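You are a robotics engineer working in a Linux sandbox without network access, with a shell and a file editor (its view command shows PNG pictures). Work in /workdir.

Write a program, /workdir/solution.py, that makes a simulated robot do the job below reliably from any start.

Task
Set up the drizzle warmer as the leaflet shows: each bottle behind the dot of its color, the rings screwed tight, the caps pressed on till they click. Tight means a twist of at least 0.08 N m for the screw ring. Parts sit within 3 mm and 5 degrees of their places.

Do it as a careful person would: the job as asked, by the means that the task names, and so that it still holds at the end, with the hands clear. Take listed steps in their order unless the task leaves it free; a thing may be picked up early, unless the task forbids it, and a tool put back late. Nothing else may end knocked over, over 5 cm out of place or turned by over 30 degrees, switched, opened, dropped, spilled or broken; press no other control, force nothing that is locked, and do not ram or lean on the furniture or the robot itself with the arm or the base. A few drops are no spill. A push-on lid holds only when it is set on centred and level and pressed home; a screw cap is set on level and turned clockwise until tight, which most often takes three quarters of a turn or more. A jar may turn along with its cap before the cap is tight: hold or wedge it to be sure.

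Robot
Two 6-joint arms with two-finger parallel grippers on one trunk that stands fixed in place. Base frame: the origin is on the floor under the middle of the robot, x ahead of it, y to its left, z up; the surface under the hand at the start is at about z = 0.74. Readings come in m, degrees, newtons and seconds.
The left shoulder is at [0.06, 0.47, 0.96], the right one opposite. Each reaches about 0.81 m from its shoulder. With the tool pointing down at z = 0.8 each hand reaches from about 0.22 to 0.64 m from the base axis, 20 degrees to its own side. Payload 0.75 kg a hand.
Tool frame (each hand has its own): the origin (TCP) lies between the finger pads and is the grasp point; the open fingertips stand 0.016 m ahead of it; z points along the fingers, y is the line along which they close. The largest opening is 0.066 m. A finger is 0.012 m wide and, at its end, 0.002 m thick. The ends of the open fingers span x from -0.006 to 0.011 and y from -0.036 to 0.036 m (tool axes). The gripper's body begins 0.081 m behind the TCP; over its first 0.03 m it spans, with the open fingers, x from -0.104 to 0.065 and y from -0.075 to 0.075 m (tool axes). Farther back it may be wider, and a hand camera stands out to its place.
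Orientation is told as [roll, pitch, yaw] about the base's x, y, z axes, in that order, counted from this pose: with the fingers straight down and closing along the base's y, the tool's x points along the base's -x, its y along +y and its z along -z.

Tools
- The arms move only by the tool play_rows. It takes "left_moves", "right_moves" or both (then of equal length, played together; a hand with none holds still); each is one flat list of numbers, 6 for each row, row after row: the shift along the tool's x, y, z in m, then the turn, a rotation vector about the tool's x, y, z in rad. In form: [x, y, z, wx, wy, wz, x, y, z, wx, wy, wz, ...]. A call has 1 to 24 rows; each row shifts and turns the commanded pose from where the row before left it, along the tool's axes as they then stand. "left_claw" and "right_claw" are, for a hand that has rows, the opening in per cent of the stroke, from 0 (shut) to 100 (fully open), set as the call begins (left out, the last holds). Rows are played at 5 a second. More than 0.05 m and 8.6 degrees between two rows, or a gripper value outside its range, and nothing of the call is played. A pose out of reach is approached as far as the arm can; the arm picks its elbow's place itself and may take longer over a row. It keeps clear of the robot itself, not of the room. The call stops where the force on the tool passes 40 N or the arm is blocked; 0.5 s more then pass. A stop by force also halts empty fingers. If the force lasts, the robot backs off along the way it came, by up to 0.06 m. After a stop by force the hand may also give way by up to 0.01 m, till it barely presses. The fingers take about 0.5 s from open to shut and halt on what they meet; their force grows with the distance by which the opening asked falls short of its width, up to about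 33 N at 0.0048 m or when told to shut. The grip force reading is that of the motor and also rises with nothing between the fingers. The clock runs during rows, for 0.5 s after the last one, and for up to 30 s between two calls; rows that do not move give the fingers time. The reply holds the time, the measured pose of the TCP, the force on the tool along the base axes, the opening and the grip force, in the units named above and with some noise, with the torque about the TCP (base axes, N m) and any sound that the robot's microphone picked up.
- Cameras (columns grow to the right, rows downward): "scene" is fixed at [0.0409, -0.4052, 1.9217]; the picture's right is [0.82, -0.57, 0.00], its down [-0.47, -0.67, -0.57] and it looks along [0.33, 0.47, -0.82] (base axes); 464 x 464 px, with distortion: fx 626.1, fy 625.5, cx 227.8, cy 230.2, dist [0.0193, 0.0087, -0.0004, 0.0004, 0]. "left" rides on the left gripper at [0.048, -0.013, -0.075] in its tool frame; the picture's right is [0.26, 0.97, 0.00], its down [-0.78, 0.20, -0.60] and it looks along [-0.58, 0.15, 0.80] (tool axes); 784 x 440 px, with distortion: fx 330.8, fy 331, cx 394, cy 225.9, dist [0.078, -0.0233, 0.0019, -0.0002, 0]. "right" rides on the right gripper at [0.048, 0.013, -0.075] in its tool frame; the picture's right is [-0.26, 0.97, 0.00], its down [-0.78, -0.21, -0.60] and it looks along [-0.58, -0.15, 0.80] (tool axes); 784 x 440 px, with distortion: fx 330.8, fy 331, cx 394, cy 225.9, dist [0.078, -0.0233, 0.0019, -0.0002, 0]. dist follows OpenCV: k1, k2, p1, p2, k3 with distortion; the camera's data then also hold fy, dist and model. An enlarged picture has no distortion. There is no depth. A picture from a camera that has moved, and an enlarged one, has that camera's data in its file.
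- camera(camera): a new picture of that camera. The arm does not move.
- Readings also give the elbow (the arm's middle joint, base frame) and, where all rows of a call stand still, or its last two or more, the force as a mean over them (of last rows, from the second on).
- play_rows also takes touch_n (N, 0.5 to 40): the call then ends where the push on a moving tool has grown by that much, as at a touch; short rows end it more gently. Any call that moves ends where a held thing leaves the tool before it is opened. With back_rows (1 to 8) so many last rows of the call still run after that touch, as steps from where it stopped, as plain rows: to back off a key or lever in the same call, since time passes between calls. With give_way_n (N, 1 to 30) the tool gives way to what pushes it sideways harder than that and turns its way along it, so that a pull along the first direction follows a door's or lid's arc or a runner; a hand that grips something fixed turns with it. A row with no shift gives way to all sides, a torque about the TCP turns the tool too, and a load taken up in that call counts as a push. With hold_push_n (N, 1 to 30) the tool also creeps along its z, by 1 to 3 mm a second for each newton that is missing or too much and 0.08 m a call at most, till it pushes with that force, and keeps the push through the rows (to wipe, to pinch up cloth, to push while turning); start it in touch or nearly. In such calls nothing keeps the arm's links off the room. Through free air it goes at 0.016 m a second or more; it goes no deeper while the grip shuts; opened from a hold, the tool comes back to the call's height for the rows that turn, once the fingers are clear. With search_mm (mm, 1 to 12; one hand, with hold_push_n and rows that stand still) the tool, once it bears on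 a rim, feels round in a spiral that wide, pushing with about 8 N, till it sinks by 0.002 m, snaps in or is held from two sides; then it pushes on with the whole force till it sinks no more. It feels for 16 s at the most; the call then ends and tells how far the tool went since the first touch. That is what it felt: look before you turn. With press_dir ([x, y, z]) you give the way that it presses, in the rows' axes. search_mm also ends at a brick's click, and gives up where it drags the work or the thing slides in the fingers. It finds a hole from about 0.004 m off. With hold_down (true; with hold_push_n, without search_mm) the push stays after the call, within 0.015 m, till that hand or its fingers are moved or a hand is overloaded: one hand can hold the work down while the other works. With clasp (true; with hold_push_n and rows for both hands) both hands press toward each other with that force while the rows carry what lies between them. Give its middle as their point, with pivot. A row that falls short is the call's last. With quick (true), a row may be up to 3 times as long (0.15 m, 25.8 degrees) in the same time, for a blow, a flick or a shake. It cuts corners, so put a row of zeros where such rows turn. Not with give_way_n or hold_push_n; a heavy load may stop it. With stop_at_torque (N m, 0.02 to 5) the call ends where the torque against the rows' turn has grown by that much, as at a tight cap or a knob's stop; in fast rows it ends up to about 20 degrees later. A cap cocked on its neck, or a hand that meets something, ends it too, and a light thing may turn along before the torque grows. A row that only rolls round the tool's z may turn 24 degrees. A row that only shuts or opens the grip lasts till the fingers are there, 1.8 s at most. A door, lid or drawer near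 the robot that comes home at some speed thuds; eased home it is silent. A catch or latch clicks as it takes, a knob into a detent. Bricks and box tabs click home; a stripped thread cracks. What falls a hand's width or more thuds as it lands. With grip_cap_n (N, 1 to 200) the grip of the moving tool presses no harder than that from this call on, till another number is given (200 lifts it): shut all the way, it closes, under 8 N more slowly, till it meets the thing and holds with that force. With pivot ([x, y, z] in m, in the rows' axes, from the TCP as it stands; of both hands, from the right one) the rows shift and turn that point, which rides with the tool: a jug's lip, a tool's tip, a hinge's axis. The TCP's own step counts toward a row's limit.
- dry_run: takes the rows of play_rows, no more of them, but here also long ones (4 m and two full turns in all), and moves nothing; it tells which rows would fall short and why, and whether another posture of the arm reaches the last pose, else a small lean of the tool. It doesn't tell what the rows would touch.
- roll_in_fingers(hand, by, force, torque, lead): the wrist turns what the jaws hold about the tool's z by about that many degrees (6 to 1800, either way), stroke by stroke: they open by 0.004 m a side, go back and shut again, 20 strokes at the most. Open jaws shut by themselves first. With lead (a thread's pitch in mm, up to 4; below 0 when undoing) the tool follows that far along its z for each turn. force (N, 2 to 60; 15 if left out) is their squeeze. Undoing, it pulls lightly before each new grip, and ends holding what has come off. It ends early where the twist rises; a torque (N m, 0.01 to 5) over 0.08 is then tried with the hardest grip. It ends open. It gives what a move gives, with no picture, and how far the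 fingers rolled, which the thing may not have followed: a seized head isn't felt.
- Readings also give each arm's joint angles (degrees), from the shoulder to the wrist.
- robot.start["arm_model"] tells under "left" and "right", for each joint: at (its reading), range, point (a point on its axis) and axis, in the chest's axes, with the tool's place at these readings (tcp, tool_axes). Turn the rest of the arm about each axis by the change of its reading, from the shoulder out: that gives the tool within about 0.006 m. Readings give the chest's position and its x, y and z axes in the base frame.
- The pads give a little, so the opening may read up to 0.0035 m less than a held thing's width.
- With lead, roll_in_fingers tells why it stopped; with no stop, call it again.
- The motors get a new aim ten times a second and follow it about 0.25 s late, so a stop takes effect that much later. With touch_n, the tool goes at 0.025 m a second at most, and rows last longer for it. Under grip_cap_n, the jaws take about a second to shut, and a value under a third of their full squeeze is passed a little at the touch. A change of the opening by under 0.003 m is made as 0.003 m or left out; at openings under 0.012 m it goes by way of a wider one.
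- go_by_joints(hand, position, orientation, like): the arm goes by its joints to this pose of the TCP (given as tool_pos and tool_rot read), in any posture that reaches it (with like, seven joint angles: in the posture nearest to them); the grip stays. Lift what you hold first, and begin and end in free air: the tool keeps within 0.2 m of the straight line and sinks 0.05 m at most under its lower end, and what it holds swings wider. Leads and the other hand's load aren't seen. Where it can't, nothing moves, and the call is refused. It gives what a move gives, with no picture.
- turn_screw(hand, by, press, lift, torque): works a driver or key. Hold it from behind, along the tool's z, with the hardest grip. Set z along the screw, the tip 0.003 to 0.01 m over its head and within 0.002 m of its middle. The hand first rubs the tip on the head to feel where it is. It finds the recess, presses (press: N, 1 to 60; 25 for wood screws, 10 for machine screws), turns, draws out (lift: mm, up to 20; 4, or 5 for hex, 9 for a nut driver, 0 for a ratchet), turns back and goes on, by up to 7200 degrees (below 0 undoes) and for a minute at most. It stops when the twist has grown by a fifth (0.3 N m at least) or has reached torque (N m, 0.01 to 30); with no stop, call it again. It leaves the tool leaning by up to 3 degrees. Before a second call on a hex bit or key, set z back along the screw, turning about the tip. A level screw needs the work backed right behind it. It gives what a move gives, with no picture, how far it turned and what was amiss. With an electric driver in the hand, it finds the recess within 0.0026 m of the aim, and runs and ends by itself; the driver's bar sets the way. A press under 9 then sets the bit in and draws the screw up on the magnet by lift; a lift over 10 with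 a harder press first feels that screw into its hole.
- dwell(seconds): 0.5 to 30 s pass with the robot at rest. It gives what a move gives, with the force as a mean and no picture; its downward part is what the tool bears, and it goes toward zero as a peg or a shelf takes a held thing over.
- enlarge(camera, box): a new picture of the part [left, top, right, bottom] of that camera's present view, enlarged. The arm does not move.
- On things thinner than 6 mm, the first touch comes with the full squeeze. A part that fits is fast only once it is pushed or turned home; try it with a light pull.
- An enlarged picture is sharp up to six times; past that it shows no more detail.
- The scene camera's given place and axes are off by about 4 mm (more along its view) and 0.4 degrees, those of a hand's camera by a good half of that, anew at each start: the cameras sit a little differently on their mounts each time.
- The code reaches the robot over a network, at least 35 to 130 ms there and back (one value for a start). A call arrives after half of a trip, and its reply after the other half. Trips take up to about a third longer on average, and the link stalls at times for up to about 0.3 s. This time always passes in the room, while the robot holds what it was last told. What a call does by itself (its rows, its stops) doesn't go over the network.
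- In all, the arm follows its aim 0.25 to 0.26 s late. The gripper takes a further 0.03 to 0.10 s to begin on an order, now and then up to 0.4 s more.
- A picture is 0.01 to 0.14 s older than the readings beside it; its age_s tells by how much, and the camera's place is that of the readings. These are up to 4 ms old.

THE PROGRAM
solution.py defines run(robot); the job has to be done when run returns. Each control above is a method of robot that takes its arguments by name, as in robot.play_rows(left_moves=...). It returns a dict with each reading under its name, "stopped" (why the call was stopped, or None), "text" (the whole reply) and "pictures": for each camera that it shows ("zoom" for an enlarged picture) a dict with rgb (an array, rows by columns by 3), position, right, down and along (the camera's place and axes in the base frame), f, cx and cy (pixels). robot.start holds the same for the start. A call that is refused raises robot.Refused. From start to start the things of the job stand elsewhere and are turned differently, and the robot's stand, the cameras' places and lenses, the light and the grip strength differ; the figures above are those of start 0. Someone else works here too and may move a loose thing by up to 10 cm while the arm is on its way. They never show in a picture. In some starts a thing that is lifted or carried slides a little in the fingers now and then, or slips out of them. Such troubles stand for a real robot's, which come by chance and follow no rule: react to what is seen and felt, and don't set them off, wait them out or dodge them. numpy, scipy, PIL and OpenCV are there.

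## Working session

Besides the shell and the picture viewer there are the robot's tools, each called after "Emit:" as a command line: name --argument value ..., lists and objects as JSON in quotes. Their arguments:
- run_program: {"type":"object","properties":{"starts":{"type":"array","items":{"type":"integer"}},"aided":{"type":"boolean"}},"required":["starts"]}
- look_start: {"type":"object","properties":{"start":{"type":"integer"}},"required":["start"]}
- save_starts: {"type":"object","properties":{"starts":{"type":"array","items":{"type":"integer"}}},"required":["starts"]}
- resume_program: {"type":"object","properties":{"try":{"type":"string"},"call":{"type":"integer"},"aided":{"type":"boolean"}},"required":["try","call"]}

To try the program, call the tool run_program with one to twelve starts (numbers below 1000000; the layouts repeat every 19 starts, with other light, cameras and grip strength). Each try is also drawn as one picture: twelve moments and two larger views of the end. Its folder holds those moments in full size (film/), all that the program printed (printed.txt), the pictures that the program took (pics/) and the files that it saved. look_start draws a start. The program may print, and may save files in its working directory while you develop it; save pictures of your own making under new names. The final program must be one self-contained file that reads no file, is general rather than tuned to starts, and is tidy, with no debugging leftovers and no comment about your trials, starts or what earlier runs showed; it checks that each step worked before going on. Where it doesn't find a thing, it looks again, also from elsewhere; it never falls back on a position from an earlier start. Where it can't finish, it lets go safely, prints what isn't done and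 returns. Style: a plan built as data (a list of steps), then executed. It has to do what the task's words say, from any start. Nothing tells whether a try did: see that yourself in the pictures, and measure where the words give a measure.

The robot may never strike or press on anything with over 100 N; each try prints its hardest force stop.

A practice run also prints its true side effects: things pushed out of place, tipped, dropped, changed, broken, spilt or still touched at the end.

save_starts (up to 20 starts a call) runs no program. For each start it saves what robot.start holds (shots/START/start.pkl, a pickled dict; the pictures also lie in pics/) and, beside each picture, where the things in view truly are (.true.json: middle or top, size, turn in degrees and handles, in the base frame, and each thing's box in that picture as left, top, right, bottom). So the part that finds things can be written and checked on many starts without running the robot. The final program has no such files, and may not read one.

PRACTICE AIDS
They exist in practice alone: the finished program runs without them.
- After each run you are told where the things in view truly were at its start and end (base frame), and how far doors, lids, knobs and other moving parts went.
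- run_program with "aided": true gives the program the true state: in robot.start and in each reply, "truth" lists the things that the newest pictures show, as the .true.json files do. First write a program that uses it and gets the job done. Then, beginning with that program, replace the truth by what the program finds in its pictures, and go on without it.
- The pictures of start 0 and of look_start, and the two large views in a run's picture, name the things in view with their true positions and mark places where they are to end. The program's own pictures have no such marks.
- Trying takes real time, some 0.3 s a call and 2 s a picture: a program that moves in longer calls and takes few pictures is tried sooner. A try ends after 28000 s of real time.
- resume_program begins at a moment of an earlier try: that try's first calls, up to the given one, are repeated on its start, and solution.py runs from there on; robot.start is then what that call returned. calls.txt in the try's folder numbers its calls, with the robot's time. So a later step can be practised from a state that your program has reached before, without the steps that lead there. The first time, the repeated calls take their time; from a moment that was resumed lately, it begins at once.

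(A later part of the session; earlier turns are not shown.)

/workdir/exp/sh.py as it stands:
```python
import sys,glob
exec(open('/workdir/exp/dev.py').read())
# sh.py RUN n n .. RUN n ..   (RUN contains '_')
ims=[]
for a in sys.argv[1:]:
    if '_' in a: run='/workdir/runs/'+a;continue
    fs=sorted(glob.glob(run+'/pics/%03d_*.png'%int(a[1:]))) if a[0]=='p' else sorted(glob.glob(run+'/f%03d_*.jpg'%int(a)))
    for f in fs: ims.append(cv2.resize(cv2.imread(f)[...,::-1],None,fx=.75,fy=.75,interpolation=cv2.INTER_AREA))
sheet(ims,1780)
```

View /workdir/tmp/m1.png

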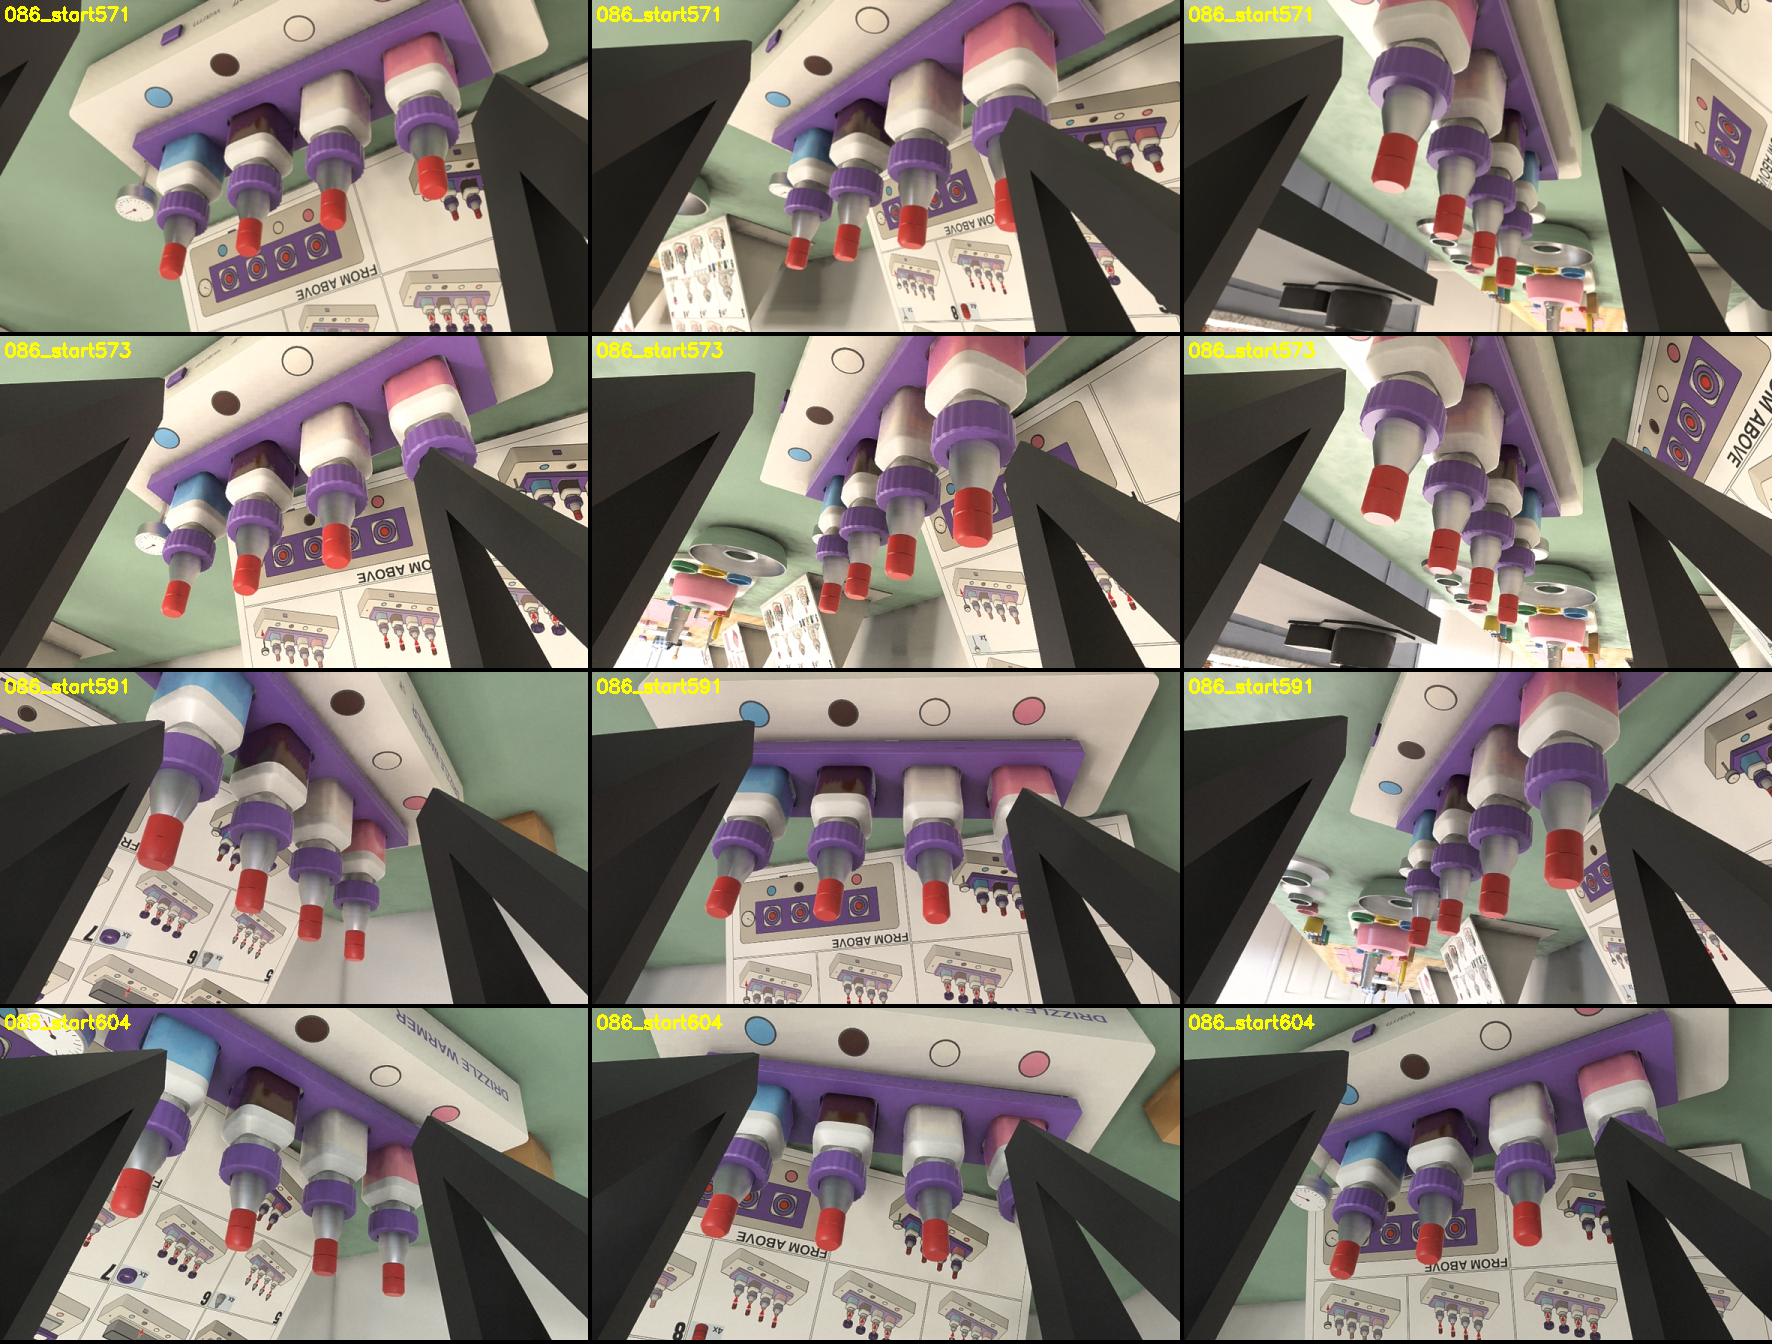

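```bash
cd /workdir && cp solution.py tmp/solution_final_candidate3.py && cp -r src tmp/src_088 && grep -c "pickle" solution.py
```

```text
0
```

Emit:
run_program --starts '[593,575,576,577,583]'

```text
start 593: the program ran to its end; ended at 2235 s after 1724 calls; force stops 1, the hardest at 40 N; side effects: none; picture: runs/088_start593/film.png
truly, at the start (base frame, m): drizzle warmer middle [0.513, 0.25, 0.765], turned -78.0 degrees; warmer liner middle [0.362, 0.186, 0.763], turned 96.0 degrees; warmer cover middle [0.279, 0.254, 0.746], turned -89.0 degrees; pink candy bottle middle [0.384, 0.441, 0.795], turned -68.0 degrees; piping nozzle middle [0.494, 0.019, 0.756], turned 176.0 degrees; white candy bottle middle [0.32, 0.439, 0.795], turned -69.0 degrees; piping nozzle middle [0.588, -0.019, 0.756], turned 173.0 degrees; chocolate bottle middle [0.46, 0.575, 0.795], turned -88.0 degrees; piping nozzle middle [0.316, 0.037, 0.756], turned -47.0 degrees; blue candy bottle middle [0.407, 0.516, 0.795], turned -87.0 degrees; piping nozzle middle [0.238, 0.038, 0.756], turned 89.0 degrees; candy thermometer middle [0.53, 0.552, 0.749], turned 168.0 degrees; screw ring middle [0.258, -0.054, 0.747], turned -83.0 degrees; tip cap middle [0.297, -0.115, 0.749], turned -54.0 degrees; screw ring middle [0.338, -0.047, 0.747], turned 27.0 degrees; tip cap middle [0.366, 0.038, 0.747], turned 119.0 degrees
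truly, at the end (base frame, m): drizzle warmer middle [0.5, 0.247, 0.765], turned -76.0 degrees; warmer liner middle [0.513, 0.249, 0.779], turned 103.0 degrees; warmer cover middle [0.513, 0.249, 0.8], turned -77.0 degrees; pink candy bottle middle [0.494, 0.331, 0.815], turned -78.0 degrees; piping nozzle middle [0.519, 0.222, 0.878], turned -168.0 degrees; white candy bottle middle [0.507, 0.276, 0.815], turned -76.0 degrees; piping nozzle middle [0.533, 0.167, 0.878], turned -167.0 degrees; chocolate bottle middle [0.519, 0.222, 0.815], turned -168.0 degrees; piping nozzle middle [0.495, 0.331, 0.878], turned -1.0 degrees; blue candy bottle middle [0.532, 0.167, 0.815], turned -167.0 degrees; piping nozzle middle [0.507, 0.277, 0.878], turned -109.0 degrees; candy thermometer middle [0.545, 0.118, 0.796], turned 75.0 degrees; screw ring middle [0.507, 0.276, 0.86], turned 41.0 degrees; tip cap middle [0.507, 0.277, 0.896], turned -6.0 degrees; screw ring middle [0.494, 0.331, 0.86], turned 50.0 degrees; tip cap middle [0.533, 0.167, 0.896], turned -149.0 degrees
liner into the well: the liner slipped out of the fingers
ring screwed tight on bottle 3: the ring is not where it was
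The warmer is set up.

start 575: the program ran to its end; ended at 1918 s after 1538 calls; force stops 0; side effects: none; picture: runs/088_start575/film.png
truly, at the start (base frame, m): drizzle warmer middle [0.487, 0.26, 0.765], turned -92.0 degrees; warmer liner middle [0.367, 0.147, 0.763], turned -95.0 degrees; warmer cover middle [0.266, 0.261, 0.746], turned 82.0 degrees; pink candy bottle middle [0.377, 0.404, 0.795], turned -94.0 degrees; piping nozzle middle [0.239, -0.107, 0.756], turned 166.0 degrees; white candy bottle middle [0.28, 0.46, 0.795], turned -88.0 degrees; piping nozzle middle [0.291, 0.018, 0.756], turned 103.0 degrees; chocolate bottle middle [0.432, 0.557, 0.795], turned 120.0 degrees; piping nozzle middle [0.522, 0.054, 0.756], turned -11.0 degrees; blue candy bottle middle [0.407, 0.469, 0.795], turned -74.0 degrees; piping nozzle middle [0.383, -0.148, 0.756], turned -151.0 degrees; candy thermometer middle [0.274, 0.6, 0.749], turned 44.0 degrees; screw ring middle [0.259, 0.078, 0.747], turned -65.0 degrees; tip cap middle [0.243, -0.066, 0.749], turned -86.0 degrees; screw ring middle [0.3, -0.047, 0.747], turned -62.0 degrees; tip cap middle [0.437, -0.167, 0.749], turned -112.0 degrees
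truly, at the end (base frame, m): drizzle warmer middle [0.486, 0.261, 0.765], turned -92.0 degrees; warmer liner middle [0.5, 0.26, 0.779], turned -92.0 degrees; warmer cover middle [0.501, 0.259, 0.8], turned 88.0 degrees; pink candy bottle middle [0.504, 0.344, 0.815], turned -92.0 degrees; piping nozzle middle [0.498, 0.174, 0.878], turned 177.0 degrees; white candy bottle middle [0.502, 0.287, 0.815], turned -92.0 degrees; piping nozzle middle [0.503, 0.343, 0.878], turned 152.0 degrees; chocolate bottle middle [0.5, 0.231, 0.815], turned 87.0 degrees; piping nozzle middle [0.501, 0.287, 0.878], turned 27.0 degrees; blue candy bottle middle [0.497, 0.174, 0.815], turned -92.0 degrees; piping nozzle middle [0.499, 0.232, 0.878], turned -134.0 degrees; candy thermometer middle [0.495, 0.126, 0.796], turned 140.0 degrees; screw ring middle [0.504, 0.344, 0.86], turned -108.0 degrees; tip cap middle [0.503, 0.343, 0.896], turned 78.0 degrees; screw ring middle [0.502, 0.287, 0.86], turned -50.0 degrees; tip cap middle [0.501, 0.287, 0.896], turned -60.0 degrees
The warmer is set up.

start 576: the program ran to its end; ended at 2048 s after 1647 calls; force stops 0; side effects: none; picture: runs/088_start576/film.png
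truly, at the start (base frame, m): drizzle warmer middle [0.521, 0.226, 0.765], turned -93.0 degrees; warmer liner middle [0.415, 0.23, 0.763], turned -90.0 degrees; warmer cover middle [0.319, 0.217, 0.746], turned -92.0 degrees; pink candy bottle middle [0.337, 0.404, 0.795], turned -102.0 degrees; piping nozzle middle [0.449, 0.026, 0.756], turned 151.0 degrees; white candy bottle middle [0.336, 0.463, 0.795], turned 14.0 degrees; piping nozzle middle [0.461, -0.154, 0.756], turned 93.0 degrees; chocolate bottle middle [0.428, 0.475, 0.795], turned -98.0 degrees; piping nozzle middle [0.364, -0.151, 0.756], turned -75.0 degrees; blue candy bottle middle [0.397, 0.595, 0.795], turned -112.0 degrees; piping nozzle middle [0.637, 0.192, 0.756], turned -171.0 degrees; candy thermometer middle [0.555, 0.583, 0.749], turned 98.0 degrees; screw ring middle [0.326, 0.053, 0.747], turned -78.0 degrees; tip cap middle [0.354, -0.08, 0.749], turned -89.0 degrees; screw ring middle [0.388, 0.042, 0.747], turned -95.0 degrees; tip cap middle [0.38, -0.041, 0.749], turned -93.0 degrees
truly, at the end (base frame, m): drizzle warmer middle [0.521, 0.226, 0.765], turned -93.0 degrees; warmer liner middle [0.534, 0.225, 0.779], turned -93.0 degrees; warmer cover middle [0.535, 0.224, 0.8], turned -93.0 degrees; pink candy bottle middle [0.539, 0.309, 0.815], turned -92.0 degrees; piping nozzle middle [0.536, 0.252, 0.878], turned -165.0 degrees; white candy bottle middle [0.536, 0.253, 0.815], turned -2.0 degrees; piping nozzle middle [0.533, 0.197, 0.878], turned -130.0 degrees; chocolate bottle middle [0.533, 0.197, 0.815], turned -93.0 degrees; piping nozzle middle [0.531, 0.14, 0.878], turned 19.0 degrees; blue candy bottle middle [0.531, 0.141, 0.815], turned 179.0 degrees;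 piping nozzle middle [0.539, 0.308, 0.878], turned -1.0 degrees; candy thermometer middle [0.527, 0.09, 0.796], turned 95.0 degrees; screw ring middle [0.539, 0.309, 0.86], turned -59.0 degrees; tip cap middle [0.536, 0.252, 0.896], turned -50.0 degrees; screw ring middle [0.536, 0.253, 0.86], turned -100.0 degrees; tip cap middle [0.539, 0.308, 0.896], turned -50.0 degrees
bottle behind dot 2: the bottle slid down between the fingers
nozzle onto bottle 3: the nozzle is not where it was
The warmer is set up.

start 577: the program ran to its end; ended at 2177 s after 1788 calls; force stops 1, the hardest at 40 N; side effects: none; picture: runs/088_start577/film.png
truly, at the start (base frame, m): drizzle warmer middle [0.54, 0.228, 0.765], turned -93.0 degrees; warmer liner middle [0.42, 0.244, 0.763], turned -88.0 degrees; warmer cover middle [0.345, 0.2, 0.746], turned -91.0 degrees; pink candy bottle middle [0.431, 0.396, 0.795], turned -81.0 degrees; piping nozzle middle [0.377, -0.007, 0.756], turned -100.0 degrees; white candy bottle middle [0.336, 0.379, 0.795], turned -60.0 degrees; piping nozzle middle [0.371, 0.044, 0.756], turned 75.0 degrees; chocolate bottle middle [0.414, 0.488, 0.795], turned 103.0 degrees; piping nozzle middle [0.634, -0.168, 0.756], turned 123.0 degrees; blue candy bottle middle [0.327, 0.443, 0.795], turned -73.0 degrees; piping nozzle middle [0.524, -0.03, 0.756], turned 15.0 degrees; candy thermometer middle [0.521, 0.508, 0.749], turned -53.0 degrees; screw ring middle [0.332, -0.093, 0.747], turned -75.0 degrees; tip cap middle [0.35, -0.185, 0.747], turned -54.0 degrees; screw ring middle [0.463, 0.017, 0.747], turned -115.0 degrees; tip cap middle [0.515, -0.089, 0.747], turned -96.0 degrees
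truly, at the end (base frame, m): drizzle warmer middle [0.536, 0.228, 0.765], turned -92.0 degrees; warmer liner middle [0.55, 0.227, 0.779], turned -93.0 degrees; warmer cover middle [0.55, 0.226, 0.8], turned -93.0 degrees; pink candy bottle middle [0.554, 0.311, 0.815], turned -93.0 degrees; piping nozzle middle [0.552, 0.254, 0.878], turned -62.0 degrees; white candy bottle middle [0.551, 0.255, 0.815], turned -93.0 degrees; piping nozzle middle [0.554, 0.311, 0.878], turned 110.0 degrees; chocolate bottle middle [0.549, 0.199, 0.815], turned 87.0 degrees; piping nozzle middle [0.545, 0.141, 0.878], turned 178.0 degrees; blue candy bottle middle [0.546, 0.142, 0.815], turned -93.0 degrees; piping nozzle middle [0.549, 0.198, 0.878], turned 28.0 degrees; candy thermometer middle [0.545, 0.092, 0.796], turned 132.0 degrees; screw ring middle [0.551, 0.255, 0.86], turned -82.0 degrees; tip cap middle [0.552, 0.254, 0.896], turned -24.0 degrees; screw ring middle [0.554, 0.311, 0.86], turned -106.0 degrees; tip cap middle [0.545, 0.141, 0.896], turned -40.0 degrees
The warmer is set up.

start 583: the program ran to its end; ended at 3458 s after 2638 calls; force stops 0; side effects: ww thermometer on the floor; picture: runs/088_start583/film.png
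truly, at the start (base frame, m): drizzle warmer middle [0.569, 0.2, 0.765], turned -92.0 degrees; warmer liner middle [0.465, 0.18, 0.763], turned -90.0 degrees; warmer cover middle [0.384, 0.17, 0.746], turned -92.0 degrees; pink candy bottle middle [0.462, 0.403, 0.795], turned 103.0 degrees; piping nozzle middle [0.391, -0.042, 0.756], turned 44.0 degrees; white candy bottle middle [0.415, 0.343, 0.795], turned -92.0 degrees; piping nozzle middle [0.47, -0.204, 0.756], turned 65.0 degrees; chocolate bottle middle [0.578, 0.502, 0.795], turned -114.0 degrees; piping nozzle middle [0.373, -0.213, 0.756], turned -7.0 degrees; blue candy bottle middle [0.349, 0.392, 0.795], turned -53.0 degrees; piping nozzle middle [0.686, 0.148, 0.756], turned -72.0 degrees; candy thermometer middle [0.676, 0.449, 0.749], turned 91.0 degrees; screw ring middle [0.508, 0.011, 0.747], turned -79.0 degrees; tip cap middle [0.468, -0.112, 0.749], turned -125.0 degrees; screw ring middle [0.411, -0.1, 0.747], turned -85.0 degrees; tip cap middle [0.449, -0.144, 0.749], turned -97.0 degrees
truly, at the end (base frame, m): drizzle warmer middle [0.568, 0.201, 0.765], turned -92.0 degrees; warmer liner middle [0.581, 0.2, 0.779], turned -92.0 degrees; warmer cover middle [0.581, 0.2, 0.8], turned 88.0 degrees; pink candy bottle middle [0.585, 0.284, 0.815], turned 88.0 degrees; piping nozzle middle [0.583, 0.227, 0.878], turned 73.0 degrees; white candy bottle middle [0.582, 0.228, 0.815], turned -92.0 degrees; piping nozzle middle [0.581, 0.172, 0.878], turned 116.0 degrees; chocolate bottle middle [0.58, 0.172, 0.815], turned 179.0 degrees; piping nozzle middle [0.578, 0.115, 0.878], turned -4.0 degrees; blue candy bottle middle [0.578, 0.116, 0.815], turned -92.0 degrees; piping nozzle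 middle [0.585, 0.284, 0.878], turned -33.0 degrees; candy thermometer middle [0.163, 0.303, 0.009], turned -28.0 degrees; screw ring middle [0.58, 0.172, 0.86], turned 175.0 degrees; tip cap middle [0.583, 0.227, 0.896], turned -75.0 degrees; screw ring middle [0.585, 0.284, 0.86], turned -59.0 degrees; tip cap middle [0.585, 0.284, 0.896], turned -39.0 degrees
thermometer into its hole: the thermometer is not where it was
thermometer into its hole: the fingers did not close on the thermometer
thermometer into its hole: a thermometer is nowhere to be seen
thermometer into its hole: a thermometer is nowhere to be seen
thermometer into its hole: a thermometer is nowhere to be seen
thermometer into its hole: a thermometer is nowhere to be seen
Not done: thermometer into its hole; see that all bottles stand upright
```

```bash
cd /workdir; ls runs/088_start583/pics | grep png | sort -n | awk -F_ '$1>1500 && $1<2000' | tr '\n' ' '; n=$(ls runs/088_start583/pics | grep left.png | sort -n | awk -F_ '$1>1500 {print $1}' | awk 'NR>1 && $1-p==3 {print p; exit} {p=$1}'); echo; echo $n; python exp/sh.py 088_start583 $(ls runs/088_start583/pics | grep png | sort -n | awk -F_ -v n=$n '$1<n {print "p"$1}' | tail -20 | head -15 | tee /dev/stderr)
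```

```text
1502_zoom.png 1515_zoom.png 1536_zoom.png 1561_zoom.png 1574_zoom.png 1590_zoom.png 1603_zoom.png 1635_zoom.png 1649_zoom.png 1671_zoom.png 1684_zoom.png 1721_zoom.png 1737_zoom.png 1754_zoom.png 1773_zoom.png 1810_left.png 1826_left.png 1844_zoom.png 1853_zoom.png 1859_zoom.png 1864_zoom.png 1869_zoom.png 1874_zoom.png 1893_zoom.png 1898_zoom.png 1903_zoom.png 1908_zoom.png 1913_zoom.png 1918_zoom.png 1923_zoom.png 1928_zoom.png 1933_zoom.png 1939_left.png 1942_left.png 1945_left.png 1948_left.png 1951_left.png 1955_left.png 1958_left.png 1961_left.png 1964_left.png 1967_left.png 1970_left.png 1973_left.png 1976_left.png 1979_left.png 1985_right.png 1988_right.png 1991_right.png 1994_right.png 1997_right.png 
1939p1737
p1754
p1773
p1810
p1826
p1844
p1853
p1859
p1864
p1869
p1874
p1893
p1898
p1903
p1908
```

View /workdir/tmp/m1.png

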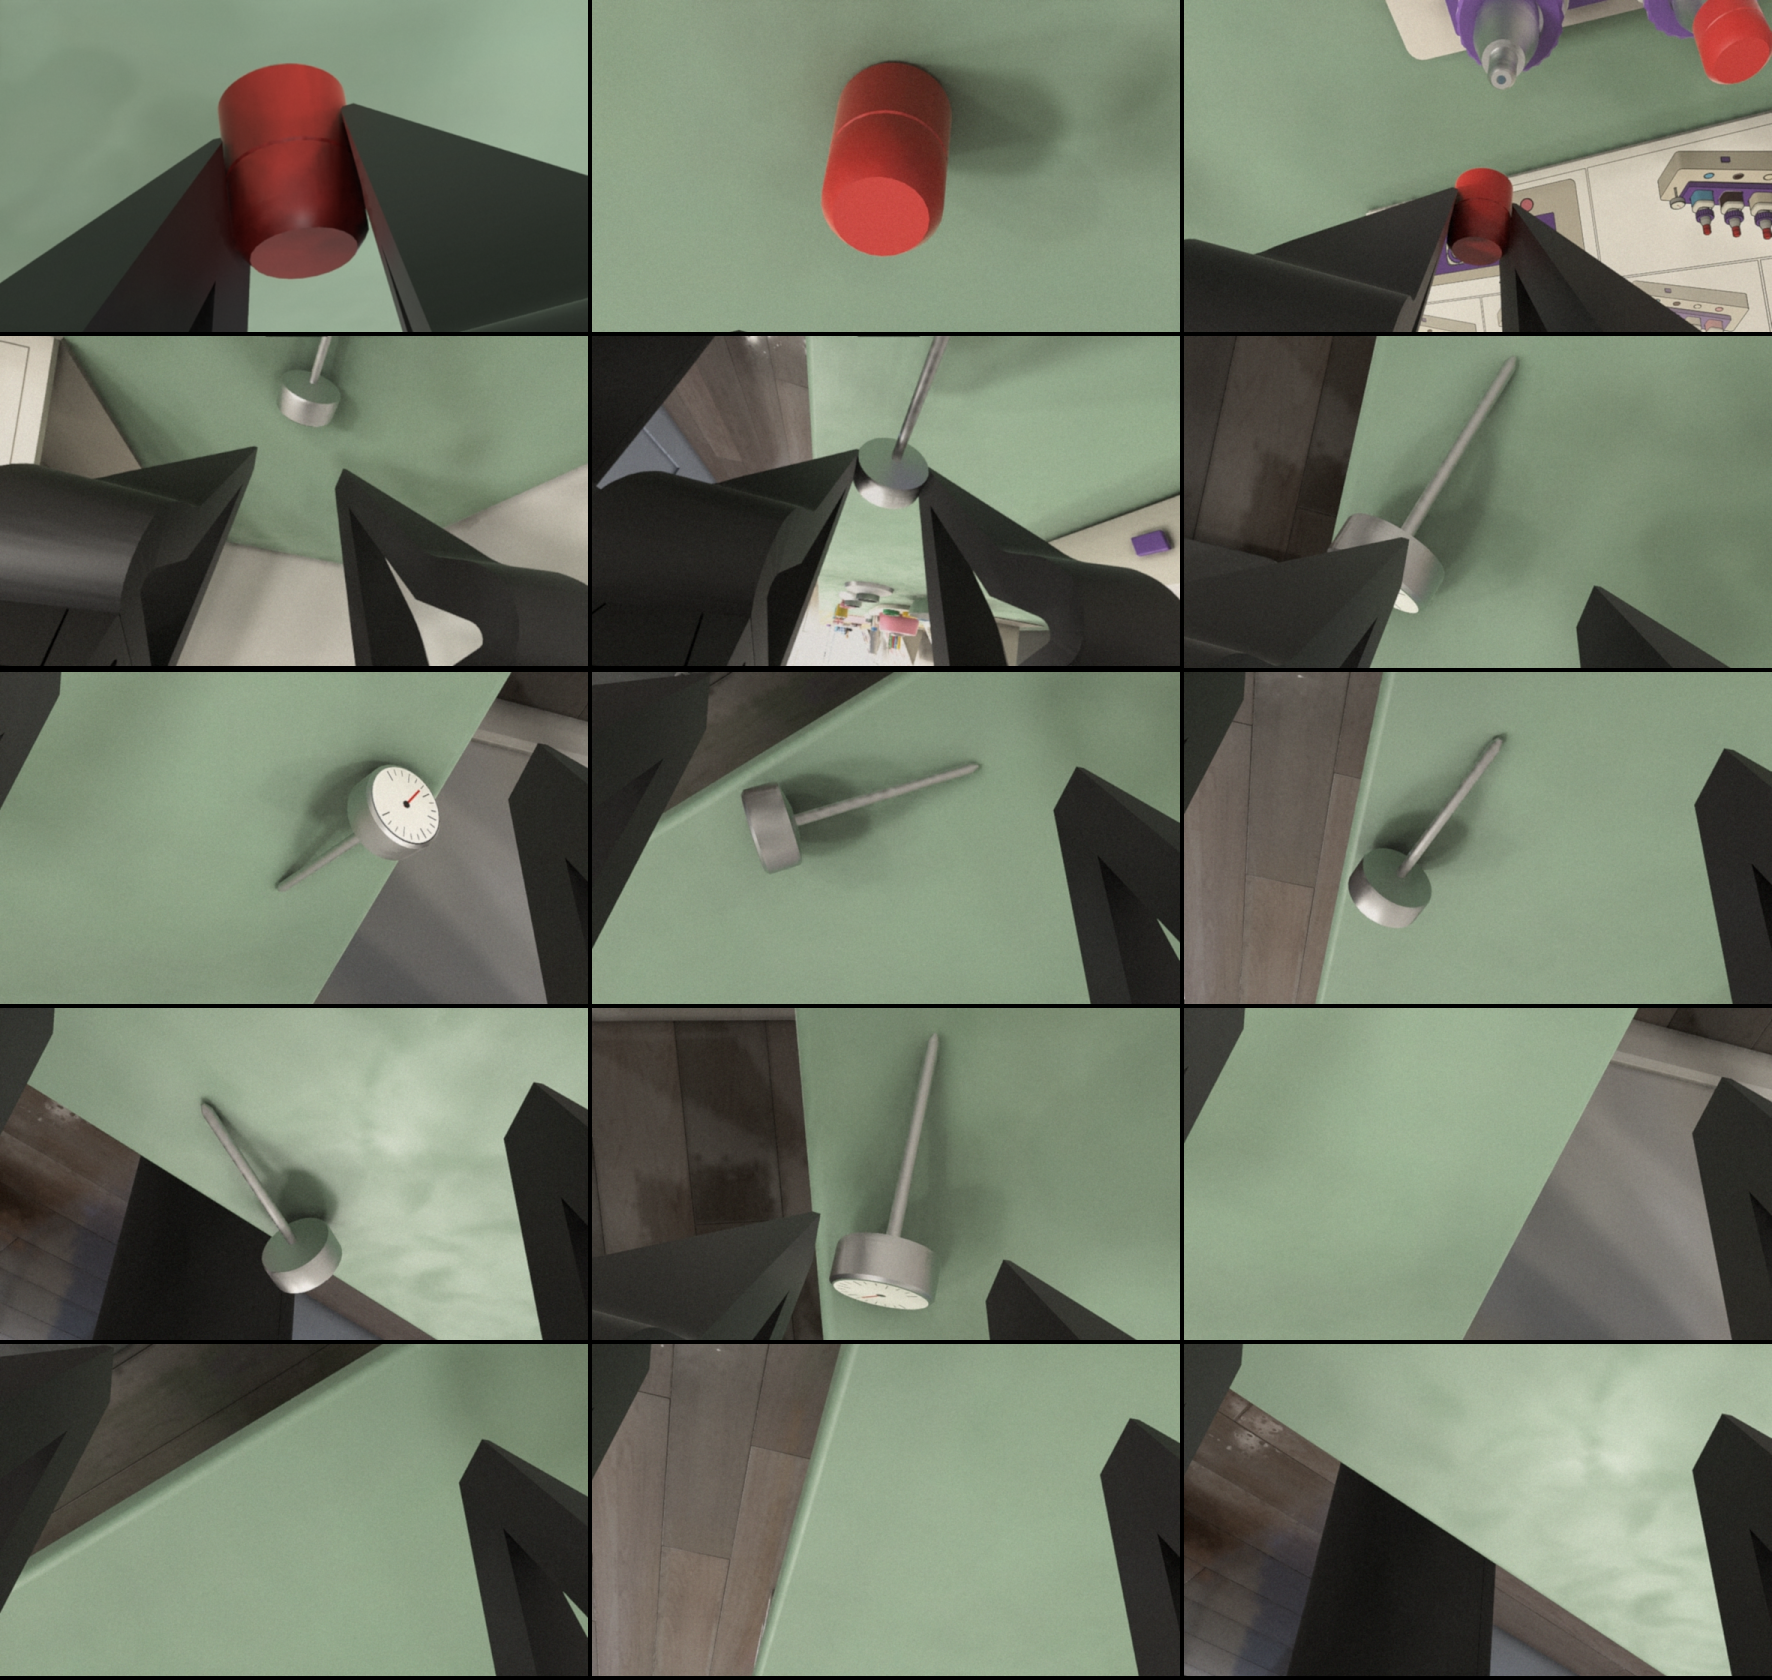

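```bash
cd /workdir && sed -n '/# -- motion/,/# -- camera/p' src/30_arm.py; sed -n 1,20p src/30_arm.py
```

```text
    # -- motion

    def take_reply(self, reply):
        """Takes in the reply to a move; returns False if the move was cut short."""
        self.read(reply)
        if reply["stopped"]:
            self.aim = self.pose(self.q)
        if self.load:
            self.load.follow(self)
        return not reply["stopped"]

    def play(self, aims, **options):
        """Sends the motors through these aims, one row each; returns False if the call was cut short."""
        rows, last = [], self.aim
        for pose in aims:
            twist = difference(pose, last)
            parts = int(max(norm(twist[:3]) / ROW_SHIFT, norm(twist[3:]) / ROW_TURN)) + 1
            for _ in range(parts):
                rows.append(np.r_[twist[:3] @ last[:3, :3], twist[3:] @ last[:3, :3]] / parts)
                last = nudged(last, twist / parts)
        self.aim = last
        for part in np.array_split(np.array(rows).round(7), -(-len(rows) // MAX_ROWS)):
            if not self.take_reply(self.robot.play_rows(**{f"{self.side}_moves": part.ravel().tolist()}, **options)):
                return False
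        return True

    def spin(self, angle, step=ROW_SPIN, **options):
        """Turns the tool about its own z axis; returns False if the call was cut short."""
        rows = min(int(abs(angle) / step) + 1, MAX_ROWS)
        self.aim = self.aim @ flat(0, 0, 0, angle)
        moves = [0, 0, 0, 0, 0, float(angle) / rows] * rows
        return self.take_reply(self.robot.play_rows(**{f"{self.side}_moves": moves}, **options))

    def jump(self, q):
        """Goes to a posture by the joints; afterwards the motors' aim is known exactly."""
        aim = self.pose(q)
        angles = Rotation.from_matrix(aim[:3, :3] @ DOWN).as_euler("xyz", degrees=True)
        try:
            reply = self.robot.go_by_joints(hand=self.side, position=aim[:3, 3].tolist(), orientation=angles.tolist(),
                                            like=np.insert(q * self.signs / DEG, 2, 0).tolist())
        except self.robot.Refused:
            start = self.joints(self.aim)
            return self.play([self.pose(between) for between in
                              np.linspace(start, q, int(abs(q - start).max() / (5 * DEG)) + 2)[1:]])
        self.aim = aim
        return self.take_reply(reply)

    def go(self, q):
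        """Goes to a posture by the joints, leading each by what its friction holds back."""
        return self.jump(q + self.lag(q, np.sign(q - self.q) * (RUN_UP > 0)))

    def rest(self):
        """Aims the motors at where the arm is, so that it presses on nothing."""
        self.jump(self.q + self.lag(self.q, np.zeros(6)))

    def follow(self, path, **options):
        """Follows a list of joint readings, each joint led by what its friction holds back."""
        aims, ways, anchor = [], np.zeros(6), self.q.copy()
        travel = np.ptp(np.vstack([self.q, path]), axis=0)
        for q in path:
            moved = (abs(q - anchor) > 0.03 * DEG) & (travel > 0.1 * DEG)
            ways = np.where(moved, np.sign(q - anchor), ways)
            anchor = np.where(moved, q, anchor)
            aims.append(self.pose(q + self.lag(q, ways)))
        self.play(aims, **options)
        return ways

    def line(self, start, end, pace):
        """Joint readings along a straight move that starts and ends gently."""
        twist = difference(end, start)
        rows = int(max(norm(twist[:3]) / pace, norm(twist[3:]) / (5.5 * DEG)) * 1.3) + 3
        return [self.readings_for(nudged(start, twist * s)) for s in eased(rows)]

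    def through(self, poses, pace=6 * MM, **options):
        """Goes through some poses at an even, slow pace."""
        path = []
        for last, pose in zip([self.here, *poses], poses):
            twist = difference(pose, last)
            rows = int(max(norm(twist[:3]) / pace, norm(twist[3:]) / (2.5 * DEG))) + 1
            path += [self.readings_for(nudged(last, twist * (k + 1) / rows)) for k in range(rows)]
        self.follow(path, **options)

    def lift(self, height):
        self.move(self.within_reach(shifted(self.here, Z * height)))

    def move(self, pose, pace=0.03):
        before = self.q
        ways = self.follow(self.line(self.here, pose, pace))
        self.lag.learn(self.q, np.where(abs(self.q - before) > 2.5 * DEG, ways, 0), self.joints(self.aim) - self.q)

    def slide(self, step, shares=(0.6, 0.9, 1.0), **options):
        """Shifts the motors' aim without turning it."""
        return self.play([shifted(self.aim, step * share) for share in shares], **options)

    def miss(self, pose, point):
        """From where a point of the tool is to where `pose` puts it."""
        return apply(pose, point) - apply(self.here, point)

    def drop(self, pose, top):
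        """Comes down from `top` in one brisk move, after a run-up that takes the slack out of the joints.

        The tool nods a little about what it holds, so that the shoulder, which sticks most, keeps moving.
        """
        goal, start = self.readings_for(pose), self.readings_for(top)
        slope = self.jacobian(start)
        lever = top[:3, :3] @ (self.load.hold[:3, 3] if self.load else FINGERTIP)
        twists = np.c_[np.r_[-Z, 0, 0, 0], np.r_[np.cross(lever, slope[3:, 1]), slope[3:, 1]]]
        sink, nod = np.linalg.solve(slope, twists).T
        nod *= max(-SHOULDER_SHARE / slope[2, 1] - sink[1], 0) / max(nod[1], 0.5)
        start -= nod * min(top[2, 3] - pose[2, 3], 25 * MM, MOST_NOD / max(abs(nod).max(), 1))
        ways = np.where(sink + nod < 0, -1, 1) * (RUN_UP > 0)
        back = -ways * RUN_UP
        back[1] += min((RUN_UP_HEIGHT - slope[2] @ back) / slope[2, 1], 0)
        lead = self.drop_lag(goal, ways) + self.trim
        if not any(self.jump(start + back + lead) and self.jump(start + lead) for _ in range(2)):
            raise Setback(f"the {self.side} arm has met something: {self.reply['stopped']}")
        self.jump(goal + lead)
        return ways

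    def settle(self, pose, top, point=np.zeros(3), tolerance=0.6 * MM, afresh=True):
        """Drops onto a pose in free air, trimming the joints until a point of the tool lands right."""
        if afresh:
            self.trim = np.zeros(6)
        for gain in (0.9, 0.7, 0.5, 0.0):
            ways = self.drop(pose, top)
            miss = self.miss(pose, point)
            if not afresh and miss[2] < -BLOCKED:
                break
            if norm(miss) > ASTRAY or self.reply["stopped"]:
                raise Setback(f"the {self.side} arm does not get where it should")
            self.trim += gain * (self.readings_for(pose) - self.q) * (0.5 if norm(miss) < tolerance else 1)
            if miss[2] > -BLOCKED:
                self.trim += self.drop_lag(self.q, ways)
                self.drop_lag.learn(self.q, ways, self.joints(self.aim) - self.q)
                self.trim -= self.drop_lag(self.q, ways)
            if norm(miss) < tolerance:
                break

    def lower(self, pose, point=np.zeros(3), press=4 * MM, stride=4 * MM):
        """Goes down to a pose, or until the aim is `press` farther than the tool; returns the height left."""
        owed = 0.0
        while True:
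            miss = self.miss(pose, point)
            if miss[2] > -0.4 * MM or owed > press:
                return -miss[2]
            step = min(stride, max(-miss[2], 1 * MM))
            if not self.slide(np.r_[np.clip(miss[:2], -MM, MM) * (owed < press / 2), -step], (0.5, 1.0)):
                return -self.miss(pose, point)[2]
            owed = max(owed + step - (self.miss(pose, point)[2] - miss[2]), 0)

    def grip(self, opening, force=200, rows=1):
        self.play([self.aim] * rows, grip_cap_n=force,
                  **{f"{self.side}_claw": float(np.clip(100 * opening / STROKE, 0, 100))})

    # -- camera
# ---------------------------------------------------------------------------------------------
# One arm: calibrated pose, motion with friction compensation, gripper and camera
# ---------------------------------------------------------------------------------------------

ROW_SHIFT, ROW_TURN, ROW_SPIN, MAX_ROWS = 0.048, 8.3 * DEG, 23 * DEG, 24
CAMERA_PLACE = np.array([0.048, -0.013, -0.075])
# Six joint offsets, four sags per unit of torque, then shift and turn of the camera and of the arm's foot.
ERROR_SPREAD = np.r_[[3 * DEG] * 6, np.array([0.02, 0.05, 0.1, 0.1]) * DEG,
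                     [3 * MM] * 3, [0.3 * DEG] * 3, [2 * MM] * 3, [0.2 * DEG] * 3]
# A joint rests short of its aim by: a bias, a share of its load, and friction without and with load.
LAG_GUESS = np.array([[0, 0, 0.17, 0], [0, -0.11, 0.1, 0.08], [0, -0.09, 0.15, 0.06],
                      [0, 0, 0.1, 0], [0, 0, 0.15, 0], [0, 0, 0.15, 0]]) * DEG
LAG_SPREAD = np.array([0.1, 0.04, 0.1, 0.03]) * DEG
LAG_NOISE = 0.12 * DEG
DROP_BIAS = np.array([0, -0.15, -0.15, 0, 0, 0]) * DEG
BLOCKED, ASTRAY = 4 * MM, 20 * MM
RUN_UP = np.array([0, 1.6, 2.2, 0, 1.2, 0]) * DEG
RUN_UP_HEIGHT, SHOULDER_SHARE, MOST_NOD = 10 * MM, 0.75, 6 * DEG
```

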